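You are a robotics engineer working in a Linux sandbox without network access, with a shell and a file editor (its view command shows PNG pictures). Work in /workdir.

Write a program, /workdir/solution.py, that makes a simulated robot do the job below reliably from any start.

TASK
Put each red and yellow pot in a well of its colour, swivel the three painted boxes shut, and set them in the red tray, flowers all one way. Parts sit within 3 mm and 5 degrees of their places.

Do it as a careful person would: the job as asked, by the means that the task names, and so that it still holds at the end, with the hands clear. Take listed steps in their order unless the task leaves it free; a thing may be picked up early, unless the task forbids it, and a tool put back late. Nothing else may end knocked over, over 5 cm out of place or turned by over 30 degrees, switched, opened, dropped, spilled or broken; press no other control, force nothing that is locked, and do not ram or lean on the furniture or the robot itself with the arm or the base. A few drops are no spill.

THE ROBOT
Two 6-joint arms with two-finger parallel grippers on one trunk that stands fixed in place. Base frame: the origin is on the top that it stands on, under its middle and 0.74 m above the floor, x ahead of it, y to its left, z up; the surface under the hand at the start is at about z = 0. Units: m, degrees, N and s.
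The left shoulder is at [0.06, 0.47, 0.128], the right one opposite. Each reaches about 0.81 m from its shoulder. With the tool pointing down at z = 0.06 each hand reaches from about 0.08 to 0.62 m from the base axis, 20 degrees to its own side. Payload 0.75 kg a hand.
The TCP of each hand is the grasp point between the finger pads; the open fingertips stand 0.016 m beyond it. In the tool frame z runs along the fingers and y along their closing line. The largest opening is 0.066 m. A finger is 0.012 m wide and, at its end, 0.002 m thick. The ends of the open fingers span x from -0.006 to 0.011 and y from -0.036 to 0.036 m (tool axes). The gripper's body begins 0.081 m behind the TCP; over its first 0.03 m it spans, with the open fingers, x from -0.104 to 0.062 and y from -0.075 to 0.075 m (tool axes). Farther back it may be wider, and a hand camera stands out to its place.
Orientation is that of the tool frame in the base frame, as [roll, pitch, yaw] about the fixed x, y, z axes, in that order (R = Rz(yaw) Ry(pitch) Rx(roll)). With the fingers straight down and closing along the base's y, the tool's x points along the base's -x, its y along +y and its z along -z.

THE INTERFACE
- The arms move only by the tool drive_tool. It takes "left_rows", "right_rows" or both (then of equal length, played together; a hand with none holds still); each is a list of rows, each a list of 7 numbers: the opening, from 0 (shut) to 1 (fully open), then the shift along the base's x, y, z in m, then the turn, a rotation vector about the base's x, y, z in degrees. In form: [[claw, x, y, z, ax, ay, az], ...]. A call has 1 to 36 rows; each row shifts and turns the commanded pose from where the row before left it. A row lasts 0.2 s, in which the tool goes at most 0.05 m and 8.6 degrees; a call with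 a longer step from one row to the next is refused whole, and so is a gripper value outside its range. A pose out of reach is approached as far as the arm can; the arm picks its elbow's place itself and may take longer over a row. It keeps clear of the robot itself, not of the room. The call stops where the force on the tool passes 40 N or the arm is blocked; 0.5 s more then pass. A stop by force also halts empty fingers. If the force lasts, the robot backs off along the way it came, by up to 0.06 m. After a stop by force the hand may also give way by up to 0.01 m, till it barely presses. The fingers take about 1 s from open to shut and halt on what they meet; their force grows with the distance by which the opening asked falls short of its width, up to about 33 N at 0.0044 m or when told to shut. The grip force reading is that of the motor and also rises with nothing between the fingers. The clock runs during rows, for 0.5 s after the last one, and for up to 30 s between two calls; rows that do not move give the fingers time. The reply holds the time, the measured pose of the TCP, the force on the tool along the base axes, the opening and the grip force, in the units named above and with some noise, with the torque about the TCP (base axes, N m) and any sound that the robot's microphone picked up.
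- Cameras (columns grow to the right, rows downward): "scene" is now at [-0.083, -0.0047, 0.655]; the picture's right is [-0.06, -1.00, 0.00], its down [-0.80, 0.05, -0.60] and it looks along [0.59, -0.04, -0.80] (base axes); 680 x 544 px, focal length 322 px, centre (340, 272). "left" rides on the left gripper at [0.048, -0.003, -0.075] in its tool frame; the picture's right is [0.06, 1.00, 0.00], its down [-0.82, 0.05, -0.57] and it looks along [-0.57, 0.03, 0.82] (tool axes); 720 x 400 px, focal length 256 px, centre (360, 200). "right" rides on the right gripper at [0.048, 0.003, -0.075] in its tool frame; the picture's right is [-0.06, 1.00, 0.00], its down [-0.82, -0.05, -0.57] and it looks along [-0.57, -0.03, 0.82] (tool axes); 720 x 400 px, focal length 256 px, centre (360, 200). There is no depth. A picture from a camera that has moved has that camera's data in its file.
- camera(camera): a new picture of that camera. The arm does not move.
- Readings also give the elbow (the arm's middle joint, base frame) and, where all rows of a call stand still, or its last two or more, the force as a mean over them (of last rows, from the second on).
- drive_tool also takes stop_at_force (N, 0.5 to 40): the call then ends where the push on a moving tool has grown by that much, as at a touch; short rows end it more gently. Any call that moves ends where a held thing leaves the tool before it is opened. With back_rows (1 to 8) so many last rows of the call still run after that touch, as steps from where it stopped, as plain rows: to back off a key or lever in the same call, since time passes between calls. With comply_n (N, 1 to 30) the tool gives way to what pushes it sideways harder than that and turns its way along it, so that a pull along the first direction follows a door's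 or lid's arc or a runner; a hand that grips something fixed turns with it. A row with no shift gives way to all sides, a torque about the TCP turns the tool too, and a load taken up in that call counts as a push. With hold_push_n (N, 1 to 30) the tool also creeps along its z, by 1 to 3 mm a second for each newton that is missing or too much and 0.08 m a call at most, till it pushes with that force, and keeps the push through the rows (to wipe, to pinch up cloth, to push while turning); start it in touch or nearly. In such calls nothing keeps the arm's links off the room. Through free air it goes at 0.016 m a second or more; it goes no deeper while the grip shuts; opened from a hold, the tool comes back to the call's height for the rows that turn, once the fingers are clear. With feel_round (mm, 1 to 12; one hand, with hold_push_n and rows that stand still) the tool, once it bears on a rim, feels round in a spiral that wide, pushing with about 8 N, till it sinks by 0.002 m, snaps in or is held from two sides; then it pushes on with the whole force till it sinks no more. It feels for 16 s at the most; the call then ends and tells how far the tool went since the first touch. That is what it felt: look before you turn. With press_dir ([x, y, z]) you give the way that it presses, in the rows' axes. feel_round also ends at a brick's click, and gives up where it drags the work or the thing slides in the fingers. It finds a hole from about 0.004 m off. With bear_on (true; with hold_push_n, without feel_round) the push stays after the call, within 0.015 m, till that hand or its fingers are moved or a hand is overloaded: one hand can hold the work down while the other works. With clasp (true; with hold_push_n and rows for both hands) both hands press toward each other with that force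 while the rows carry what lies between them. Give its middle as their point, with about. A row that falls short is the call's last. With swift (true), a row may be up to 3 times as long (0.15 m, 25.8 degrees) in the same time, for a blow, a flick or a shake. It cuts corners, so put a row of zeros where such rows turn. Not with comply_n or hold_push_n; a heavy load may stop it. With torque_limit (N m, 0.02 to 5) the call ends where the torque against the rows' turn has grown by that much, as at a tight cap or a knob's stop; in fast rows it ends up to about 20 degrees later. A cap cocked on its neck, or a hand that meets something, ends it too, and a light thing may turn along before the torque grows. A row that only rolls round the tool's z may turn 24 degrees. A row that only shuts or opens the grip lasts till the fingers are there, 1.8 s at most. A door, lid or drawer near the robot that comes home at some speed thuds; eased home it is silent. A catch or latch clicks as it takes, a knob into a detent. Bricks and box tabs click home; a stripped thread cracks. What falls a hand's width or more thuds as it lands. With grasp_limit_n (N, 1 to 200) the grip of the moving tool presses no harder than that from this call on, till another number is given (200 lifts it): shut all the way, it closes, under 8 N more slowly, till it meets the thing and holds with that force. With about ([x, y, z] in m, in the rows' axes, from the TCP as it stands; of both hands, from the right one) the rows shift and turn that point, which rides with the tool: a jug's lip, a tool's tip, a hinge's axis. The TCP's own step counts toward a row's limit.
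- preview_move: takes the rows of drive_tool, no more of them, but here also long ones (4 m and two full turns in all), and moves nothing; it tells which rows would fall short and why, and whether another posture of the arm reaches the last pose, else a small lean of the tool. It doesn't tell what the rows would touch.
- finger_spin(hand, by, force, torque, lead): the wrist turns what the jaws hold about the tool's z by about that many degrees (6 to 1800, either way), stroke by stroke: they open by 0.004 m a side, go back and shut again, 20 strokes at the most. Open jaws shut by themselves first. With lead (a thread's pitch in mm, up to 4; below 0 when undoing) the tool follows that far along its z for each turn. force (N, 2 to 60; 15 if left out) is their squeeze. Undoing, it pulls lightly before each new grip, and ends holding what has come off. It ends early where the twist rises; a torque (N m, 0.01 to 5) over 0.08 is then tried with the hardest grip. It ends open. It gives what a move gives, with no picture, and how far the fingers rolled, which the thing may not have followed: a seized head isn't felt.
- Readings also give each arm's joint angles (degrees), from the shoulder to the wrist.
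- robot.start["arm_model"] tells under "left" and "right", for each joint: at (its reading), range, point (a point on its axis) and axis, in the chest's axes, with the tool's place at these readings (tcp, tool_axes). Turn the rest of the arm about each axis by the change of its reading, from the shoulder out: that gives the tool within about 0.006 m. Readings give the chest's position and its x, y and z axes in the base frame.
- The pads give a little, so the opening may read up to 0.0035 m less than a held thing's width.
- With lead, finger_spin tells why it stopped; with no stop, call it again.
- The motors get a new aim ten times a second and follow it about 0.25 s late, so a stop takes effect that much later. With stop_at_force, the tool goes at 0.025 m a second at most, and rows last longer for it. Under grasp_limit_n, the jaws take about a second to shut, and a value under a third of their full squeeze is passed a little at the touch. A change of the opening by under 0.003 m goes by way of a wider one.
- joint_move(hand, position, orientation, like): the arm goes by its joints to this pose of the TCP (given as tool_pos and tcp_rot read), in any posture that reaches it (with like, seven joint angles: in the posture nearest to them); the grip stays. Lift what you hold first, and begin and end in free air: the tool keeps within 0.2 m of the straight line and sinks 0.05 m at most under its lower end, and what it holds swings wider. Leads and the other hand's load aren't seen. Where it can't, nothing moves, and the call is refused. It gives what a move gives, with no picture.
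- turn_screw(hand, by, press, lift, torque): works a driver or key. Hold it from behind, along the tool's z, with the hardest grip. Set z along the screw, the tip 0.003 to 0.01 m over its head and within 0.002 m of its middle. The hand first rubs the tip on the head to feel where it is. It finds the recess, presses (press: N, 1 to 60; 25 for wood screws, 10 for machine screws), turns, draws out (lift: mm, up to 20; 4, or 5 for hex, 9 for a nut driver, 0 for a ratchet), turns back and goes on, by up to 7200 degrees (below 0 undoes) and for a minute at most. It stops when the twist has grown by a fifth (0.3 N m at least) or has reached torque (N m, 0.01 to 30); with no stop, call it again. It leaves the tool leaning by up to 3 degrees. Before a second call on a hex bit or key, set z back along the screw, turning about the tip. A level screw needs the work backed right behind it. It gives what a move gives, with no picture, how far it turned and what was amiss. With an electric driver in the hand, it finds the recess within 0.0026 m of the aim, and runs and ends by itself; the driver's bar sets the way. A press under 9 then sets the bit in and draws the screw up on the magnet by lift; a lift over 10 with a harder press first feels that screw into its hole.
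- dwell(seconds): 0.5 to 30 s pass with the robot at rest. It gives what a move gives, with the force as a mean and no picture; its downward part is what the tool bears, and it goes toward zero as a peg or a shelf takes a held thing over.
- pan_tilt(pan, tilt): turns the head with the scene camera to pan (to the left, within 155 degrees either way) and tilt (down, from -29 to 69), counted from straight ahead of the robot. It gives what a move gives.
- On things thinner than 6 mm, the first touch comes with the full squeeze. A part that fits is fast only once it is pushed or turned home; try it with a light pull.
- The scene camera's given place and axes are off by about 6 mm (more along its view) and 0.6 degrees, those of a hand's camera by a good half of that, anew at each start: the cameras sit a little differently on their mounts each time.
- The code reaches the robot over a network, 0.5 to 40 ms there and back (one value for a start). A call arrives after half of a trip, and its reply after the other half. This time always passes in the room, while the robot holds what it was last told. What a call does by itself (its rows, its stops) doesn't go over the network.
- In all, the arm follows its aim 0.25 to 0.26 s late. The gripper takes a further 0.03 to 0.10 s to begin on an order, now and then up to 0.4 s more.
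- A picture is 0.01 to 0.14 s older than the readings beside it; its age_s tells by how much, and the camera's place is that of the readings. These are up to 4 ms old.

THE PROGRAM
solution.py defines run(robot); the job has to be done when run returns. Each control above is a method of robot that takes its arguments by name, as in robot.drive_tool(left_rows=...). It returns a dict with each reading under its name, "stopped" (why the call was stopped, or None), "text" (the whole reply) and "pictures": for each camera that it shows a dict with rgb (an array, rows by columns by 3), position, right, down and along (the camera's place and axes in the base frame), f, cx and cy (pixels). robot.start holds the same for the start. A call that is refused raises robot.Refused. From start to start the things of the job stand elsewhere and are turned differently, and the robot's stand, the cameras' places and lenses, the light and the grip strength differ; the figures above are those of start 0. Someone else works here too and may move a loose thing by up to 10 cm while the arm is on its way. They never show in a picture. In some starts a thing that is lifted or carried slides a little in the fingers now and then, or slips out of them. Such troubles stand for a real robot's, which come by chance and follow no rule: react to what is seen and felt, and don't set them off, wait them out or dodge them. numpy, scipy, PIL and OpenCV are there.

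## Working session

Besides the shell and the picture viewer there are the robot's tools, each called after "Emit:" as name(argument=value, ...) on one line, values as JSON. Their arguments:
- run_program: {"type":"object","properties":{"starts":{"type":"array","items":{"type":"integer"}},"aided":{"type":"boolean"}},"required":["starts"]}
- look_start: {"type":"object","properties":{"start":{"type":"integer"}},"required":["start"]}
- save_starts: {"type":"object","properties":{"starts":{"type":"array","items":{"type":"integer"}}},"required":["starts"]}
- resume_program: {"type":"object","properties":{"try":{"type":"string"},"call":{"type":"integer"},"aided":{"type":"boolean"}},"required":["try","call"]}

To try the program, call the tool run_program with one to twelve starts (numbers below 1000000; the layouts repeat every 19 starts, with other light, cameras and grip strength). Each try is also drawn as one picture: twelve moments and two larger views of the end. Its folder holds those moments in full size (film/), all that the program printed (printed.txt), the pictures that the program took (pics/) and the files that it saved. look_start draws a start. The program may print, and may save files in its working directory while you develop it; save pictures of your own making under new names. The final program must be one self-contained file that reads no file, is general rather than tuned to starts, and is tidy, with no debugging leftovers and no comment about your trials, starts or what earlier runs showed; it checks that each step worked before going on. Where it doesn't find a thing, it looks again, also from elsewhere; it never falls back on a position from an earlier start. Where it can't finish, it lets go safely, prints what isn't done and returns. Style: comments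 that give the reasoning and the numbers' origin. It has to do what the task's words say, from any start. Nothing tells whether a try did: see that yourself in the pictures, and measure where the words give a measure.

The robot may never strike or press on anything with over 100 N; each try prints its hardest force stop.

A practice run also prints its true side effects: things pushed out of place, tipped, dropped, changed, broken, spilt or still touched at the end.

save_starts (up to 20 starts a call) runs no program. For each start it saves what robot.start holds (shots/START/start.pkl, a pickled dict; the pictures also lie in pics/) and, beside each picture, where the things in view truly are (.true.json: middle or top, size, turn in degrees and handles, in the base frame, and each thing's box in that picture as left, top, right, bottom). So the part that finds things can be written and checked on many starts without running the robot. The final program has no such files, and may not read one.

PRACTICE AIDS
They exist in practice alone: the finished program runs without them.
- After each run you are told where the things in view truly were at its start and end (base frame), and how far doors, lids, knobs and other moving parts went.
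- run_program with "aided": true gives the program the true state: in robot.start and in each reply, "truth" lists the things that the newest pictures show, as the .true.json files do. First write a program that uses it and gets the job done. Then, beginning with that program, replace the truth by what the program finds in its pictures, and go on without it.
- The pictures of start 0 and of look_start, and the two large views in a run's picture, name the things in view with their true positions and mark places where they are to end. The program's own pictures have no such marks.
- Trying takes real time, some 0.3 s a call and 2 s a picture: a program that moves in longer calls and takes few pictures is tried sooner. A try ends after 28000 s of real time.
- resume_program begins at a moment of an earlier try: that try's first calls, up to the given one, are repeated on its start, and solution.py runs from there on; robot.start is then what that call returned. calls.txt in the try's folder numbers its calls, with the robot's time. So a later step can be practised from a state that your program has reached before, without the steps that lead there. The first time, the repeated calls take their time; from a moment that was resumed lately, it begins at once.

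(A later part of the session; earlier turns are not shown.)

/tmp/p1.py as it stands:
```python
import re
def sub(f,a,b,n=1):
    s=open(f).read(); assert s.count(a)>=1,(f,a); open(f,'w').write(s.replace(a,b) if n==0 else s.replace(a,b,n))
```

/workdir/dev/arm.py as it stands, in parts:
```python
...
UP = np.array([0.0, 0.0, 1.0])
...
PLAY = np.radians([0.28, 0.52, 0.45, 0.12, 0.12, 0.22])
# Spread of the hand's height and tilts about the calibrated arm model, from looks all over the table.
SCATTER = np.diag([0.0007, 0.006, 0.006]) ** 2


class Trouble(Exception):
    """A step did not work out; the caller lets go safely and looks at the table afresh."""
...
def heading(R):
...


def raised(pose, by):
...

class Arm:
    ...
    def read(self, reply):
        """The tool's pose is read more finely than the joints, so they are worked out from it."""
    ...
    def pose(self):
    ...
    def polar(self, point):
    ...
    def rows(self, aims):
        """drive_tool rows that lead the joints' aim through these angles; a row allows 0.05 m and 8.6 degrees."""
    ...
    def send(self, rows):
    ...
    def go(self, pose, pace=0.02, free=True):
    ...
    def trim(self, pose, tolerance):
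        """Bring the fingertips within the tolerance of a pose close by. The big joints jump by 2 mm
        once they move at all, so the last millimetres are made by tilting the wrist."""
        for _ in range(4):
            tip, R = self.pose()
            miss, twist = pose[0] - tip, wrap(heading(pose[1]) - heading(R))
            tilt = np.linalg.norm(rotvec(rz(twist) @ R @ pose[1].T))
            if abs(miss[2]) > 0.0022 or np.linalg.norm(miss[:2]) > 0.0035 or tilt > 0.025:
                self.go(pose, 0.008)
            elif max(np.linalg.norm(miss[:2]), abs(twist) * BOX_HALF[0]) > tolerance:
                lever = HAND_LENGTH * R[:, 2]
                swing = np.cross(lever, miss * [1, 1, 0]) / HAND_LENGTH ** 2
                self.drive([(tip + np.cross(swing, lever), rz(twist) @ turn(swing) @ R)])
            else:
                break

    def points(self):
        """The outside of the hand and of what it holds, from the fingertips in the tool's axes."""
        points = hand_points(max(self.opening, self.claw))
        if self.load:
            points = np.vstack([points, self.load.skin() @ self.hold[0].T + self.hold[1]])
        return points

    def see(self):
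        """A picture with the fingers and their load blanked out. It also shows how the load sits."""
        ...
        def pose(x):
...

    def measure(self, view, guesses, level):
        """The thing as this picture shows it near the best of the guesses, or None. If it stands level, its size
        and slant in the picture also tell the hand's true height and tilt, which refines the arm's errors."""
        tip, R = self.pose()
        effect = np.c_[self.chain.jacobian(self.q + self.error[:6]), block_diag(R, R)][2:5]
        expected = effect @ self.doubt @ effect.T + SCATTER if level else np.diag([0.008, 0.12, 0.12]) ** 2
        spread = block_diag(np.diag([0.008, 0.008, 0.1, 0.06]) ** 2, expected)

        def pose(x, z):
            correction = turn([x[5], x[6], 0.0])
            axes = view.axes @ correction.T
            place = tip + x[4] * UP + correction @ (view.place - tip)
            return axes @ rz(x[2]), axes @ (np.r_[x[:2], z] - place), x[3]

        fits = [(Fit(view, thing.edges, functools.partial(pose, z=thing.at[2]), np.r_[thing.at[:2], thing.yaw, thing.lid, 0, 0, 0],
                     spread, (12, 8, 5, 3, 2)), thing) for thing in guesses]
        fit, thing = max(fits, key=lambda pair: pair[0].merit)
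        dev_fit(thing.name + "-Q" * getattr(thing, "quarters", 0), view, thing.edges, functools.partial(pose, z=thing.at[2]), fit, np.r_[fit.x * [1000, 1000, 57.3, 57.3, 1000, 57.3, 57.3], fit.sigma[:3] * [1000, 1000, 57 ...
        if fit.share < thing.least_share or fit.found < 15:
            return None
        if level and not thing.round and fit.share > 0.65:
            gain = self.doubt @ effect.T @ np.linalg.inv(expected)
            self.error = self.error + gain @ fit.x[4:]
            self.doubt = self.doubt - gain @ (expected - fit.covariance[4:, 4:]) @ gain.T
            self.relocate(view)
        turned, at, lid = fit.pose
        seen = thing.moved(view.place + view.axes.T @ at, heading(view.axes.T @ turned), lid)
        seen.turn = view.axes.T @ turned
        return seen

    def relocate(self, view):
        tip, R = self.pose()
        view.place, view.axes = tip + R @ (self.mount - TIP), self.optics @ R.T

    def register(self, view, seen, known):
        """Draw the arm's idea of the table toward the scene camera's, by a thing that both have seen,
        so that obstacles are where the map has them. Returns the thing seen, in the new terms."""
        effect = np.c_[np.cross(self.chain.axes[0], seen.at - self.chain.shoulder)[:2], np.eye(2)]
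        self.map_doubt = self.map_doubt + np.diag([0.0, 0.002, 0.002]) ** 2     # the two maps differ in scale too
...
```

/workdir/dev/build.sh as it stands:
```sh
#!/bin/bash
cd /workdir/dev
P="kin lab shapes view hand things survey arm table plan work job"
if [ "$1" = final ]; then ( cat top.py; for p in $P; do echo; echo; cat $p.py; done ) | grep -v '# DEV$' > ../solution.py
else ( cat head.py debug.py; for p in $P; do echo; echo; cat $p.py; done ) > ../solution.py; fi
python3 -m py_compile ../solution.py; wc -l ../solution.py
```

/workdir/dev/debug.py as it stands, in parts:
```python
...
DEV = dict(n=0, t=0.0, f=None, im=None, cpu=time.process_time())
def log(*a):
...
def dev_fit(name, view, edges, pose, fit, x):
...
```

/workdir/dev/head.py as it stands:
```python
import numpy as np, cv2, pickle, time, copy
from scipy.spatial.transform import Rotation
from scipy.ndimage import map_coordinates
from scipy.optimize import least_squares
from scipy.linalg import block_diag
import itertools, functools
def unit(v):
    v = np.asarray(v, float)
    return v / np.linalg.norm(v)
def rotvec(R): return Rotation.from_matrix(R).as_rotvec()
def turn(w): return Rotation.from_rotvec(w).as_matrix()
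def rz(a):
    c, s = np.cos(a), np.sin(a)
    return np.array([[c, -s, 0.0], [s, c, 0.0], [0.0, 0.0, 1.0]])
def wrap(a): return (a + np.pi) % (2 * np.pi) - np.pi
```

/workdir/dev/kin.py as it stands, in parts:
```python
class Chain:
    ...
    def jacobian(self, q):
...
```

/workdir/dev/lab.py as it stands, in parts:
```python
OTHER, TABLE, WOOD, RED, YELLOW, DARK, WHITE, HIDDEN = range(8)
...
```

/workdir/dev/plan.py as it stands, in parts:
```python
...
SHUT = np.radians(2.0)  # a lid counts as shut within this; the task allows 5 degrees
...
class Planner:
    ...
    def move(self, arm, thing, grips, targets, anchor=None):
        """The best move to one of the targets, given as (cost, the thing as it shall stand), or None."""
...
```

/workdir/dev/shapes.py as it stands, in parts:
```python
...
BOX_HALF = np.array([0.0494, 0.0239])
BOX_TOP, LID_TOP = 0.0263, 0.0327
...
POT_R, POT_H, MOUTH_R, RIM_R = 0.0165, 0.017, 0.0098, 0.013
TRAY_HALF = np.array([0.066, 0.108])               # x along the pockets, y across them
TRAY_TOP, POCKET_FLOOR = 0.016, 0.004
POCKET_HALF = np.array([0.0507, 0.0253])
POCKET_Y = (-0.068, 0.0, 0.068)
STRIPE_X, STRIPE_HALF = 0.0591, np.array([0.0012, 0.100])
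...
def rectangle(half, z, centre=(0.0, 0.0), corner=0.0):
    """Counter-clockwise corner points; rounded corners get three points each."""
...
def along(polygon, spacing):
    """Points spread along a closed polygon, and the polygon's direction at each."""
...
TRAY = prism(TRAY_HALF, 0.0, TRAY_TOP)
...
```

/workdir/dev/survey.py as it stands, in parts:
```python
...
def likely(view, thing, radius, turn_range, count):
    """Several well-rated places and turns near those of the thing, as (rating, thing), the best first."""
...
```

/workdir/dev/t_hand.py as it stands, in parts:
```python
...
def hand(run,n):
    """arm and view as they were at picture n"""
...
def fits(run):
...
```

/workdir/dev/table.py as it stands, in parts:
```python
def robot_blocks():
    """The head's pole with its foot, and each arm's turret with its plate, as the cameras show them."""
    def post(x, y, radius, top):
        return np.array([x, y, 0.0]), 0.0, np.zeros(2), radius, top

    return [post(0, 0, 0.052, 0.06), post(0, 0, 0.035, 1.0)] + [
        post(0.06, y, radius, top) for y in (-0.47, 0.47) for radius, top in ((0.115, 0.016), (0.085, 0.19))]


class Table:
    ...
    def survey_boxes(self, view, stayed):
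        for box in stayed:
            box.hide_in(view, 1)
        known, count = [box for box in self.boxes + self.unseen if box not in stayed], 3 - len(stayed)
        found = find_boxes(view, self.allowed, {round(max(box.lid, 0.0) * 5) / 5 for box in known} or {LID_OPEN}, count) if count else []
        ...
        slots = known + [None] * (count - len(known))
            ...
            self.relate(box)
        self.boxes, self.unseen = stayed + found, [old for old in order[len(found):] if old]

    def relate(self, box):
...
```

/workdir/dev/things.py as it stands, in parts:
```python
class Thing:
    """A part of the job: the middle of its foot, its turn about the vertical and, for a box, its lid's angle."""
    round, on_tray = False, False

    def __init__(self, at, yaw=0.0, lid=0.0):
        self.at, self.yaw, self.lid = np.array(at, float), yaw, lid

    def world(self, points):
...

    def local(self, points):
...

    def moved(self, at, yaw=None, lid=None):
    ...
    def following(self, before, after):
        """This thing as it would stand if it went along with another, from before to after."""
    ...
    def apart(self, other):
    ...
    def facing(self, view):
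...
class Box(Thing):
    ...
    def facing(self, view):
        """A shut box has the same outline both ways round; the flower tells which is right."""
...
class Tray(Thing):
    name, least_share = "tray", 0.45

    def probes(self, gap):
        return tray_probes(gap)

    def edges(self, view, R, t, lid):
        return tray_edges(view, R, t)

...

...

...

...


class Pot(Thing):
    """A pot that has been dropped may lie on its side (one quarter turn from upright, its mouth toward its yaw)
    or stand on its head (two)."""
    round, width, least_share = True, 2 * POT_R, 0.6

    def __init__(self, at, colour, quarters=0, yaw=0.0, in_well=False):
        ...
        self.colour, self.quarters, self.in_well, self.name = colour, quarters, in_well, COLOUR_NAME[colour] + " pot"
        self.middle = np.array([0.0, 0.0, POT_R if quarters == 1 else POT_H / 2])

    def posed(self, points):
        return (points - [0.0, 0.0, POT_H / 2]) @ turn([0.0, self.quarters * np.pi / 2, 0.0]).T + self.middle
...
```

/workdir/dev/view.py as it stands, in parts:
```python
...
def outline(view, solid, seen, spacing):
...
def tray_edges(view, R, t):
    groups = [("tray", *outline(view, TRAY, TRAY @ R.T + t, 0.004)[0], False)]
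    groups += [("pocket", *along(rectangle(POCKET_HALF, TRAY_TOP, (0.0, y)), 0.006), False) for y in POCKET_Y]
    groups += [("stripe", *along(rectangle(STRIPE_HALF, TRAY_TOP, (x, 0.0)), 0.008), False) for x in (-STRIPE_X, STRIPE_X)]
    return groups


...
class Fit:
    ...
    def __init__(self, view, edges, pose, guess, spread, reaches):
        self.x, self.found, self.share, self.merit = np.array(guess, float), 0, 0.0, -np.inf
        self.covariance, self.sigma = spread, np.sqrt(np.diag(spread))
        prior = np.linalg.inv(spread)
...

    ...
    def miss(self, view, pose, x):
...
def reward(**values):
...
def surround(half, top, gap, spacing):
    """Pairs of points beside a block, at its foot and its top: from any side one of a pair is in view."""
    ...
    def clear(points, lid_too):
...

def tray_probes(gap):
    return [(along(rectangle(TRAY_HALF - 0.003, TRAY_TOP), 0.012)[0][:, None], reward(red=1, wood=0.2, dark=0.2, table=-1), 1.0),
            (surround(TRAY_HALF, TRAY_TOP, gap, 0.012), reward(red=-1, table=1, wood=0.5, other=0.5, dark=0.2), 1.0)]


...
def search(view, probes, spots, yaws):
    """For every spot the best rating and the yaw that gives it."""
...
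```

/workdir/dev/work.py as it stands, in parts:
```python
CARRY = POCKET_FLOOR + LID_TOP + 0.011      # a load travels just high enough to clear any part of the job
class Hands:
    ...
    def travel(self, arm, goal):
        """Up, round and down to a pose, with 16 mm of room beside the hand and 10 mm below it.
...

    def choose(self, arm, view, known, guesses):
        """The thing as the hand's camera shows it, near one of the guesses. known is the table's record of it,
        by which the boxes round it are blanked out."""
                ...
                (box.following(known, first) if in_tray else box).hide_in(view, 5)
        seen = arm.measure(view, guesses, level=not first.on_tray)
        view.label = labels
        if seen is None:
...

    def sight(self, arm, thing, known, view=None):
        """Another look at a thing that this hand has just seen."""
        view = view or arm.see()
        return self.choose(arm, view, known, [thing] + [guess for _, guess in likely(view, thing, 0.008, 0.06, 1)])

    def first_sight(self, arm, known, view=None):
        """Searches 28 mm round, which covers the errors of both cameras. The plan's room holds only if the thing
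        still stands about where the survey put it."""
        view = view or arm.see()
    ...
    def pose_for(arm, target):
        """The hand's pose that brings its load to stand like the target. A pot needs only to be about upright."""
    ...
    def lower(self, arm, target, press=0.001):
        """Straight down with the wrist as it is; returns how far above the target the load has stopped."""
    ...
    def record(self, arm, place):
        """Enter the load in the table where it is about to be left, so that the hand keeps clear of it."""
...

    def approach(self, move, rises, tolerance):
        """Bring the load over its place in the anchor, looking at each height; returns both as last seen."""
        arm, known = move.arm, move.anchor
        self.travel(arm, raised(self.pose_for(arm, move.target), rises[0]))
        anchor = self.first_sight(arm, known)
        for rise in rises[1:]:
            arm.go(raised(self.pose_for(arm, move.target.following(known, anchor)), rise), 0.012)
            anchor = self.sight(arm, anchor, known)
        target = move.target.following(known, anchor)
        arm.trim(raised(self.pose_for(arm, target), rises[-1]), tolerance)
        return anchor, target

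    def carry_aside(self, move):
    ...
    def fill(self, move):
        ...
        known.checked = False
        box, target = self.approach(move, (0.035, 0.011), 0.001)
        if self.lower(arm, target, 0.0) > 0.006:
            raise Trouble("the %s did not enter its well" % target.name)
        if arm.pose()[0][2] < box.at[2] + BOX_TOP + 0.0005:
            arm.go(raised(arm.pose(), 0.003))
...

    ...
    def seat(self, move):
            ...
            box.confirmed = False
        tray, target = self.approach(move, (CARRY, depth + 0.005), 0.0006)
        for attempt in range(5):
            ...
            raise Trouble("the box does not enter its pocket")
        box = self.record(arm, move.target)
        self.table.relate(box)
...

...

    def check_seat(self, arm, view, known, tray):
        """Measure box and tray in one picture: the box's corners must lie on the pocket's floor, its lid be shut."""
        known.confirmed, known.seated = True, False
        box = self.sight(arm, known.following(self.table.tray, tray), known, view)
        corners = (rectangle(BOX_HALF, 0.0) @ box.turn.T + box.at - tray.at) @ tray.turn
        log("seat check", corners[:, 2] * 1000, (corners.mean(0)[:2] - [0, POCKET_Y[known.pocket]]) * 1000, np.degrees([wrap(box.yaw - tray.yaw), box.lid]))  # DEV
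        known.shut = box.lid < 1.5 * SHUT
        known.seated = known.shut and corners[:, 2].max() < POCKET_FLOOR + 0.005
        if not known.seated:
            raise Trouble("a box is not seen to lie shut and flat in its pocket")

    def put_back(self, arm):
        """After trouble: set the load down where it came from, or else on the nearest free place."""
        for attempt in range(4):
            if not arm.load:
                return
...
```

```bash
cd /workdir/dev; cat > /tmp/t7.py <<'E'
exec(open('/workdir/dev/t_hand.py').read())
oldF=Fit; last=[]
class Fit(oldF):
    def __init__(s,view,edges,pose,guess,spread,reaches):
        spread=spread.copy(); spread[4,4]+=0.005**2
        if len(guess)==7 and ROUND: spread[2,2]=1e-8
        super().__init__(view,edges,pose,guess,spread,reaches); last.append(s)
for run in sys.argv[1:]:
  out={'left':[],'right':[]}; prev=None
  L=open(f'/workdir/runs/{run}/log.txt').read().split('\n')
  firsts={int(re.search(r'#(\d+)',L[i-1])[1]) for i,l in enumerate(L) if ' offset ' in l}
  for n,name,share,found,x in fits(run):
    if 'hold' in name or n not in firsts or 'tray' in name or 'Q' in name: continue
    a,v,r=hand(run,n); last.clear(); ROUND='pot' in name
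    if r['load']: continue
    th=Pot(np.r_[x[:2],0]/1000,RED if 'red' in name else YELLOW) if ROUND else Box(np.r_[x[:2],0]/1000,np.radians(x[2]),np.radians(x[3]))
    a.measure(v,[th],True); f=last[0]; b,rad=a.polar(a.pose()[0])
    out[a.side].append('%s%.0f/%.0f:%.1f(%.1f)'%(name[0],np.degrees(b),rad*100,f.x[4]*1000,f.sigma[4]*1000))
  for s in out: print(run,s,' '.join(out[s]))
E
python3 /tmp/t7.py 013_start36 013_start22 013_start23 013_start27 013_start33
```

```text
013_start36 left b-9/39:1.7(0.1) b-10/40:-0.4(0.2) y-69/42:-3.7(0.6) y-53/57:-3.1(0.6) r-87/52:-4.6(0.6) r-87/52:-4.8(0.6) r-57/66:-2.7(0.4) r-87/52:-4.3(0.4) b-11/39:0.2(0.2) r-10/39:-1.8(1.1) y-10/39:-7.0(1.2) b-13/17:-0.4(0.2) b-12/17:-0.3(0.2) b-16/18:0.3(0.2) b-6/21:0.4(0.2) r-6/21:-4.4(1.1) y-6/21:-2.9(1.2) b-13/40:0.5(0.3) b-4/23:0.5(0.3) b-69/54:-3.4(0.3) b-43/45:-6.0(0.3) b-48/50:-4.9(0.3)
013_start36 right b64/46:-0.5(0.1) b65/46:-0.6(0.2) r48/35:1.6(0.7) y31/37:-0.4(0.8) r48/52:0.9(0.7) r48/52:1.1(0.7) b65/45:0.4(0.2) r65/45:-1.3(1.4) y65/45:-6.7(1.3)
013_start22 left b-28/33:1.1(0.2) b-28/33:0.1(0.1) y-38/57:-1.6(0.5) y-45/60:-1.3(0.4) r-75/63:0.3(0.4) r-51/67:-1.4(0.4) b-72/29:0.5(0.2) r-72/29:0.7(1.3) y-72/29:-2.8(1.2) b-28/32:-0.0(0.2) r-28/32:-2.2(1.0) y-28/32:-6.5(1.2) b-72/31:0.4(0.3) b-27/34:0.4(0.2) b-81/61:0.9(0.3) b-79/50:0.2(0.2) b-41/48:-4.0(0.4) b-43/42:-4.0(0.4) b-41/41:-4.1(0.3) b-41/48:-4.4(0.4) b-40/53:-0.2(0.8) b-38/55:-4.1(0.3) b-41/48:-4.8(0.4) b-43/42:-4.1(0.3)
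013_start22 right b78/33:-1.3(0.2) b77/33:-0.2(0.1) r32/38:2.9(0.7) y81/53:-1.9(0.6) b79/33:0.2(0.2) r79/33:-3.5(1.1) y79/33:-4.0(1.1) b77/32:0.7(0.3) b78/33:0.3(0.3)
013_start23 left b-16/38:1.9(0.2) b-16/39:-0.6(0.2) b-56/39:2.1(1.0) y-56/38:3.5(2.3) b-73/48:1.7(0.2) r-67/40:2.2(0.6) y-61/52:-0.1(0.6) b-16/39:-0.4(0.2) r-16/39:-1.0(1.3) y-16/39:-4.8(1.1) b-75/48:1.7(0.3) b-19/39:-0.3(0.2) b-70/49:1.4(0.3) b-46/46:-4.3(0.4) b-41/51:-4.8(0.4)
013_start23 right b40/49:0.9(0.3) b39/48:0.2(0.1) b64/41:1.0(0.6) r26/45:0.5(0.6) y55/24:-1.2(0.6) y86/38:-1.6(0.5) r51/63:-0.8(0.4) b40/47:0.4(0.2) r40/47:1.3(1.1) y40/47:-3.9(0.9) b76/46:-0.4(0.2) r76/46:-5.0(1.1) y76/46:-7.0(1.0) b40/47:0.3(0.2)
013_start27 left b-7/29:0.9(0.2) b-9/29:0.2(0.1) r-62/40:-0.5(0.6) y-76/39:-1.6(0.6) r-77/57:-1.2(0.5) y-87/55:-2.9(0.5) b-9/28:-0.2(0.2) r-9/28:1.0(1.2) y-9/28:-4.2(0.9) b-51/23:-0.5(0.2) r-51/23:-4.9(0.9) y-51/23:-0.5(1.5) b-51/21:0.3(0.3) b-51/21:0.2(0.3) b-9/28:0.3(0.3) b-66/61:0.7(0.2) b-71/51:-0.4(0.2) b-67/50:-0.4(0.2) b-45/47:-4.9(0.4) b-48/52:-8.1(0.6) b-50/52:-4.1(0.2) b-45/47:-4.6(0.3) b-40/41:-3.9(0.3)
013_start27 right b59/44:1.3(0.2) b58/44:0.2(0.2) b74/35:-0.3(1.0) r74/35:5.5(1.2) b60/43:0.1(0.2) r49/25:2.5(0.8) y37/38:-0.0(0.8) b58/43:0.4(0.2) r58/43:2.6(1.3) y58/43:1.9(1.3)
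013_start33 left b-38/29:0.6(0.2) b-40/30:-0.7(0.2) r-81/51:-1.6(0.6) y-74/42:-2.0(0.6) y-67/32:-1.6(0.6) r-82/50:-1.4(0.5) b-40/29:-0.3(0.2) r-40/29:-2.5(0.9) y-40/29:-3.2(1.3) b-17/25:0.7(0.2) r-17/25:-1.9(0.9) y-17/25:-1.4(1.3) b-39/27:0.5(0.3) b-18/23:0.9(0.3) b-55/50:-4.4(0.3) b-49/53:-4.5(0.4)
013_start33 right b69/33:-1.4(0.1) b71/34:-0.6(0.1) r33/49:1.6(0.6) y37/36:1.1(0.7) r56/22:0.7(0.6) b71/33:-0.1(0.2) r71/33:-0.8(1.2) y71/33:-1.1(1.1) b69/33:0.5(0.3)
```

```bash
cd /workdir/dev; cat > /tmp/e.py <<'E'
exec(open('/tmp/p1.py').read())
# A: measure
s=open('arm.py').read()
a=s.index('    def measure(self'); b=s.index('    def relocate(self')
s=s[:a]+'''    def measure(self, view, guesses, level):
        """The thing as this picture shows it near the best of the guesses, or None. If it stands level, its size
        and slant in the picture also tell the hand's true height and tilt, which refines the arm's errors."""
        tip, R = self.pose()
        effect = np.c_[self.chain.jacobian(self.q + self.error[:6]), block_diag(R, R)][2:5]

        def pose(x, z):
            correction = turn([x[5], x[6], 0.0])
            axes = view.axes @ correction.T
            place = tip + x[4] * UP + correction @ (view.place - tip)
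            return axes @ rz(x[2]), axes @ (np.r_[x[:2], z] - place), x[3]

        def attempt(thing, doubt):
            expected = effect @ doubt @ effect.T + SCATTER if level else np.diag([0.008, 0.12, 0.12]) ** 2
            spread = block_diag(np.diag([0.008, 0.008, thing.yaw_spread, 0.06]) ** 2, expected)
            fit = Fit(view, thing.edges, functools.partial(pose, z=thing.at[2]), np.r_[thing.at[:2], thing.yaw, thing.lid, 0, 0, 0],
                      spread, (12, 8, 5, 3, 2))
            # What is less likely has to fit clearly better.
            return fit.merit - thing.handicap - 0.12 * fit.sought * (doubt is not self.doubt), fit, thing, doubt, expected

        attempts = [attempt(thing, self.doubt) for thing in guesses]
        if level and max(fit.share for _, fit, *_ in attempts[:2]) < 0.88:
            attempts += [attempt(thing, self.doubt + NEW_POSTURE) for thing in guesses]
        _, fit, thing, doubt, expected = max(attempts, key=lambda entry: entry[0])
        dev_fit(thing.name + "-Q" * getattr(thing, "quarters", 0) + "-L" * (doubt is not self.doubt), view, thing.edges, functools.partial(pose, z=thing.at[2]), fit, np.r_[fit.x * [1000, 1000, 57.3, 57.3, 1000, 57.3, 57.3], fit.sigma[:3] * [1000, 1000, 57.3]])  # DEV
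        if fit.share < thing.least_share or fit.found < 15:
            return None
        if level and not thing.round and fit.share > 0.65:
            gain = doubt @ effect.T @ np.linalg.inv(expected)
            self.error = self.error + gain @ fit.x[4:]
            self.doubt = doubt - gain @ (expected - fit.covariance[4:, 4:]) @ gain.T
            self.relocate(view)
        turned, at, lid = fit.pose
        seen = thing.moved(view.place + view.axes.T @ at, heading(view.axes.T @ turned), lid)
        seen.turn, seen.share = view.axes.T @ turned, fit.share
        return seen

'''+s[b:]
s=s.replace('''SCATTER = np.diag([0.0007, 0.006, 0.006]) ** 2
''','''SCATTER = np.diag([0.0007, 0.006, 0.006]) ** 2
# Far from where it was calibrated, the model may be off by some 4 mm more in height.
NEW_POSTURE = np.diag(0.004 ** 2 * (np.arange(12) == 8))
''')
# B: dip
s=s.replace('''            miss, twist = pose[0] - tip, wrap(heading(pose[1]) - heading(R))
''','''            miss, twist = pose[0] - tip, wrap(heading(pose[1]) - heading(R))
            miss[:2] += self.slope()[:2] * miss[2]       # as it will be after a dip to that height
''')
s=s.replace('''    def points(self):
''','''    def slope(self):
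        """The fingertips' way per metre of descent if the shoulder alone moves."""
        way = np.cross(self.chain.jacobian(self.q + self.error[:6])[3:, 1], self.pose()[0] - self.chain.shoulder)
        return way / -way[2]

    def dip(self, z):
        """Down to this height by the shoulder alone. A straight line strays by 2 mm, as the joints break loose
        one after another; the arc of one joint cannot stray."""
        step = (z - self.pose()[0][2]) / self.chain.jacobian(self.q + self.error[:6])[2, 1]
        aims = np.tile(self.aim, (6, 1))
        aims[:, 1] = self.q[1] + self.sag[1] + np.sign(step) * PLAY[1] + step * np.array([0.2, 0.4, 0.6, 0.8, 1.0, 1.0])
        before = self.q  # DEV
        self.send(self.rows(aims))
        log("dip", np.degrees(self.q - before), "%.1f" % np.degrees(step))  # DEV

    def points(self):
''')
open('arm.py','w').write(s)
sub('view.py','''        self.x, self.found, self.share, self.merit = np.array(guess, float), 0, 0.0, -np.inf
''','''        self.x, self.found, self.share, self.merit = np.array(guess, float), 0, 0.0, -np.inf
''')
sub('view.py','''    groups = [("tray", *outline(view, TRAY, TRAY @ R.T + t, 0.004)[0], False)]
    groups += [("pocket", *along(rectangle(POCKET_HALF, TRAY_TOP, (0.0, y)), 0.006), False) for y in POCKET_Y]
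    groups += [("stripe", *along(rectangle(STRIPE_HALF, TRAY_TOP, (x, 0.0)), 0.008), False) for x in (-STRIPE_X, STRIPE_X)]
''','''    spacing = 0.004 if np.linalg.norm(t) > 0.35 else 0.002      # a hand's camera sees only short pieces, but large
    groups = [("tray", *outline(view, TRAY, TRAY @ R.T + t, spacing)[0], False)]
    groups += [("pocket", *along(rectangle(POCKET_HALF, TRAY_TOP, (0.0, y)), 1.5 * spacing), False) for y in POCKET_Y]
    groups += [("stripe", *along(rectangle(STRIPE_HALF, TRAY_TOP, (x, 0.0)), 2 * spacing), False) for x in (-STRIPE_X, STRIPE_X)]
''')
sub('view.py','''def tray_probes(gap):
    return [(along(rectangle(TRAY_HALF - 0.003, TRAY_TOP), 0.012)[0][:, None], reward(red=1, wood=0.2, dark=0.2, table=-1), 1.0),
            (surround(TRAY_HALF, TRAY_TOP, gap, 0.012), reward(red=-1, table=1, wood=0.5, other=0.5, dark=0.2), 1.0)]
''','''def tray_probes(gap, taken=()):
    lids = [along(rectangle(BOX_HALF - 0.002, POCKET_FLOOR + LID_TOP, (0.0, POCKET_Y[index])), 0.008)[0] for index in taken]
    return [(along(rectangle(TRAY_HALF - 0.003, TRAY_TOP), 0.012)[0][:, None], reward(red=1, wood=0.2, dark=0.2, table=-1), 1.0),
            (surround(TRAY_HALF, TRAY_TOP, gap, 0.012), reward(red=-1, table=1, wood=0.5, other=0.5, dark=0.2), 1.0)] + [
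            (lid[:, None], reward(wood=1, white=0.8, red=-1, table=-1), 0.5) for lid in lids]
''')
sub('things.py','''    round, on_tray = False, False
''','''    round, on_tray = False, False
    yaw_spread, handicap = 0.1, 0       # for edge fits: how well its yaw is guessed, and how many edge points it must be ahead
''')
sub('things.py','''    name, least_share = "tray", 0.45

    def probes(self, gap):
        return tray_probes(gap)
''','''    name, least_share = "tray", 0.45
    taken = ()                          # the pockets that hold a box

    def probes(self, gap):
        return tray_probes(gap, self.taken)
''')
sub('things.py','''round, width, least_share = True, 2 * POT_R, 0.6''','''round, width, least_share = True, 2 * POT_R, 0.55''')
sub('things.py','''        self.middle = np.array([0.0, 0.0, POT_R if quarters == 1 else POT_H / 2])
''','''        self.middle = np.array([0.0, 0.0, POT_R if quarters == 1 else POT_H / 2])
        self.yaw_spread, self.handicap = (0.1, 6) if quarters == 1 else (1e-4, 0)
''')
sub('table.py','''        self.boxes, self.unseen = stayed + found, [old for old in order[len(found):] if old]
''','''        self.boxes, self.unseen = stayed + found, [old for old in order[len(found):] if old]
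''')
sub('table.py','''for radius, top in ((0.115, 0.016), (0.085, 0.19))]''','''for radius, top in ((0.115, 0.016), (0.085, 0.06), (0.1, 0.19))]''')
sub('table.py','''for radius, top in ((0.115, 0.016), (0.085, 0.06), (0.1, 0.19))]''','''for radius, top in ((0.115, 0.016), (0.1, 0.19))]''')
# C: work
sub('work.py','''    def choose(self, arm, view, known, guesses):
''','''    def choose(self, arm, view, known, guesses, level=None):
''')
sub('work.py','''        seen = arm.measure(view, guesses, level=not first.on_tray)
''','''        seen = arm.measure(view, guesses, not first.on_tray if level is None else level)
''')
sub('work.py','''        view = view or arm.see()
        guesses = [guess.facing(view) for _, guess in likely(view, known, 0.028, 0.2, 4)] + [known]
''','''        view = view or arm.see()
        if known is self.table.tray:
            known.taken = [box.pocket for box in self.table.boxes if box.pocket is not None]
        rated = likely(view, known, 0.028, 0.2, 4)
        guesses = [guess.facing(view) for rating, guess in rated if rating > rated[0][0] - 0.1] + [known]
''')
sub('work.py','''    def approach(self, move, rises, tolerance):
        """Bring the load over its place in the anchor, looking at each height; returns both as last seen."""
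        arm, known = move.arm, move.anchor
        self.travel(arm, raised(self.pose_for(arm, move.target), rises[0]))
        anchor = self.first_sight(arm, known)
        for rise in rises[1:]:
            arm.go(raised(self.pose_for(arm, move.target.following(known, anchor)), rise), 0.012)
            anchor = self.sight(arm, anchor, known)
        target = move.target.following(known, anchor)
        arm.trim(raised(self.pose_for(arm, target), rises[-1]), tolerance)
        return anchor, target
''','''    def approach(self, move, rise):
        """Bring the load high over its place in the anchor; returns the anchor as seen from there."""
        self.travel(move.arm, raised(self.pose_for(move.arm, move.target), rise))
        return self.first_sight(move.arm, move.anchor)

    def enter(self, move, anchor, rim, tolerance, aside=np.zeros(3)):
        """Line the load up 5 mm above the rim of its opening, which lies so high above its place, after one more
        look from there. Returns the anchor and the place as last seen."""
        arm = move.arm

        def hover():
            target = move.target.following(move.anchor, anchor)
            tip, R = self.pose_for(arm, target.moved(target.world(aside)))
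            return target, (tip + rim * UP - 0.005 * arm.slope(), R)

        arm.go(hover()[1], 0.012)
        anchor = self.sight(arm, anchor, move.anchor)
        target, pose = hover()
        arm.trim(pose, tolerance)
        return anchor, target
''')
sub('work.py','''        box, target = self.approach(move, (0.035, 0.011), 0.001)
        if self.lower(arm, target, 0.0) > 0.006:
            raise Trouble("the %s did not enter its well" % target.name)
''','''        box, target = self.enter(move, self.approach(move, 0.035), 0.003, 0.001)
        low = self.pose_for(arm, target)[0][2]
        arm.dip(low)
        log("lowered", (arm.pose()[0] - self.pose_for(arm, target)[0]) * 1000)  # DEV
        if arm.pose()[0][2] > low + 0.006:
            raise Trouble("the %s did not enter its well" % target.name)
''')
s=open('work.py').read()
a=s.index('        tray, target = self.approach(move, (CARRY'); b=s.index('        box = self.record(arm, move.target)')
s=s[:a]+'''        tray = self.approach(move, CARRY)
        # If it lands on the rim twice, the camera's error is to blame, and the aim is shifted in turn.
        for aside in 0.001 * np.array([[0, 0, 0], [0, 0, 0], [1, 0, 0], [-1, 0, 0], [0, 1, 0], [0, -1, 0]]):
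            tray, target = self.enter(move, tray, depth, 0.0005, aside)
            rim = self.pose_for(arm, target)[0][2] + depth
            arm.dip(rim - 0.006)
            log("dipped", (arm.pose()[0] - self.pose_for(arm, target)[0]) @ rz(target.yaw) * 1000)  # DEV
            if arm.pose()[0][2] < rim - 0.0025 and self.lower(arm, target, 0.0015) < 0.003:
                break
            log("ON RIM")  # DEV
            arm.see()  # DEV
            arm.go(raised(self.pose_for(arm, target), depth + 0.014), 0.008, free=False)
        else:
            raise Trouble("the box does not enter its pocket")
'''+s[b:]
a=s.index('    def check_seat('); b=s.index('    def put_back(')
s=s[:a]+'''    def check_seat(self, arm, view, known, tray):
        """Measure box and tray in one picture. A seated box fits as a level one in the middle of its pocket;
        one that rests on the rim, 12 mm higher, fits clearly better if it is allowed to tilt."""
        known.confirmed, known.seated = True, False
        expected = known.following(self.table.tray, tray)
        flat, free = (self.choose(arm, view, known, [expected], level) for level in (True, False))
        corners = (rectangle(BOX_HALF, 0.0) @ free.turn.T + free.at - tray.at) @ tray.turn
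        log("seat check", corners[:, 2] * 1000, "flat %.2f free %.2f" % (flat.share, free.share), expected.local(flat.at) * 1000, np.degrees([wrap(flat.yaw - expected.yaw), flat.lid]))  # DEV
        askew = corners[:, 2].max() > POCKET_FLOOR + 0.006 and free.share > flat.share + 0.1
        known.shut = flat.lid < 1.5 * SHUT
        known.seated = known.shut and not askew and flat.apart(expected) < 0.004 and abs(wrap(flat.yaw - expected.yaw)) < 0.06
        if not known.seated:
            raise Trouble("a box is not seen to lie shut and flat in its pocket")

'''+s[b:]
open('work.py','w').write(s)
E
python3 /tmp/e.py; ./build.sh; python3 t_plan.py 1 6 13 15 17; grep -n "robot_blocks" *.py | grep -v "^t_"
```

```text
2121 ../solution.py
1 6 fffff!f!ssBsTTBT 1.0375310419189427 6s
6 6 fff!f!f!p!fssBsTTT 0.492845594363885 4s
13 6 ffff!f!p!fssBsT!TT 0.9968433677983277 3s
15 6 fffff!fssBsTTT! 0.46716813317471956 3s
17 6 ffff!f!f!ssB!sTTT 0.7706375521003659 3s
table.py:1:def robot_blocks():
table.py:36:        self.allowed = (distance_to(backdrop) > 0.012) & (gap_to(robot_blocks(), CELLS) > 0.005)
table.py:110:        bodies = [block for thing in self.things() for block in thing.blocks()[:1]] + robot_blocks()
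table.py:130:        solid = strange(0.0) & on_table & ~backdrop & (CELLS[..., 0] > 0.0) & (gap_to(robot_blocks(), CELLS) > 0.02)
table.py:140:        return robot_blocks() + [block for thing in self.things() if thing not in without for block in thing.blocks()]
```

```bash
cd /workdir/dev; cat > /tmp/e.py <<'E'
exec(open('/tmp/p1.py').read())
sub('work.py','''    def enter(self, move, anchor, rim, tolerance, aside=np.zeros(3)):
        """Line the load up 5 mm above the rim of its opening, which lies so high above its place, after one more
        look from there. Returns the anchor and the place as last seen."""
''','''    def line_up(self, move, anchor, rim, gap, tolerance, aside=np.zeros(3)):
        """Hold the load so that a dip by the gap centres it at the rim, which lies so high above its place.
        It takes one more look from there, and returns the anchor and the place as last seen."""
''')
sub('work.py','0.005 * arm.slope(), R)','gap * arm.slope(), R)')
sub('work.py','self.enter(move, self.approach(move, 0.035), 0.003, 0.001)','self.line_up(move, self.approach(move, 0.035), 0.0, 0.01, 0.001)')
sub('work.py','self.enter(move, tray, depth, 0.0005, aside)','self.line_up(move, tray, depth, 0.005, 0.0005, aside)')
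E
python3 /tmp/e.py; ./build.sh
```

```text
2121 ../solution.py
```

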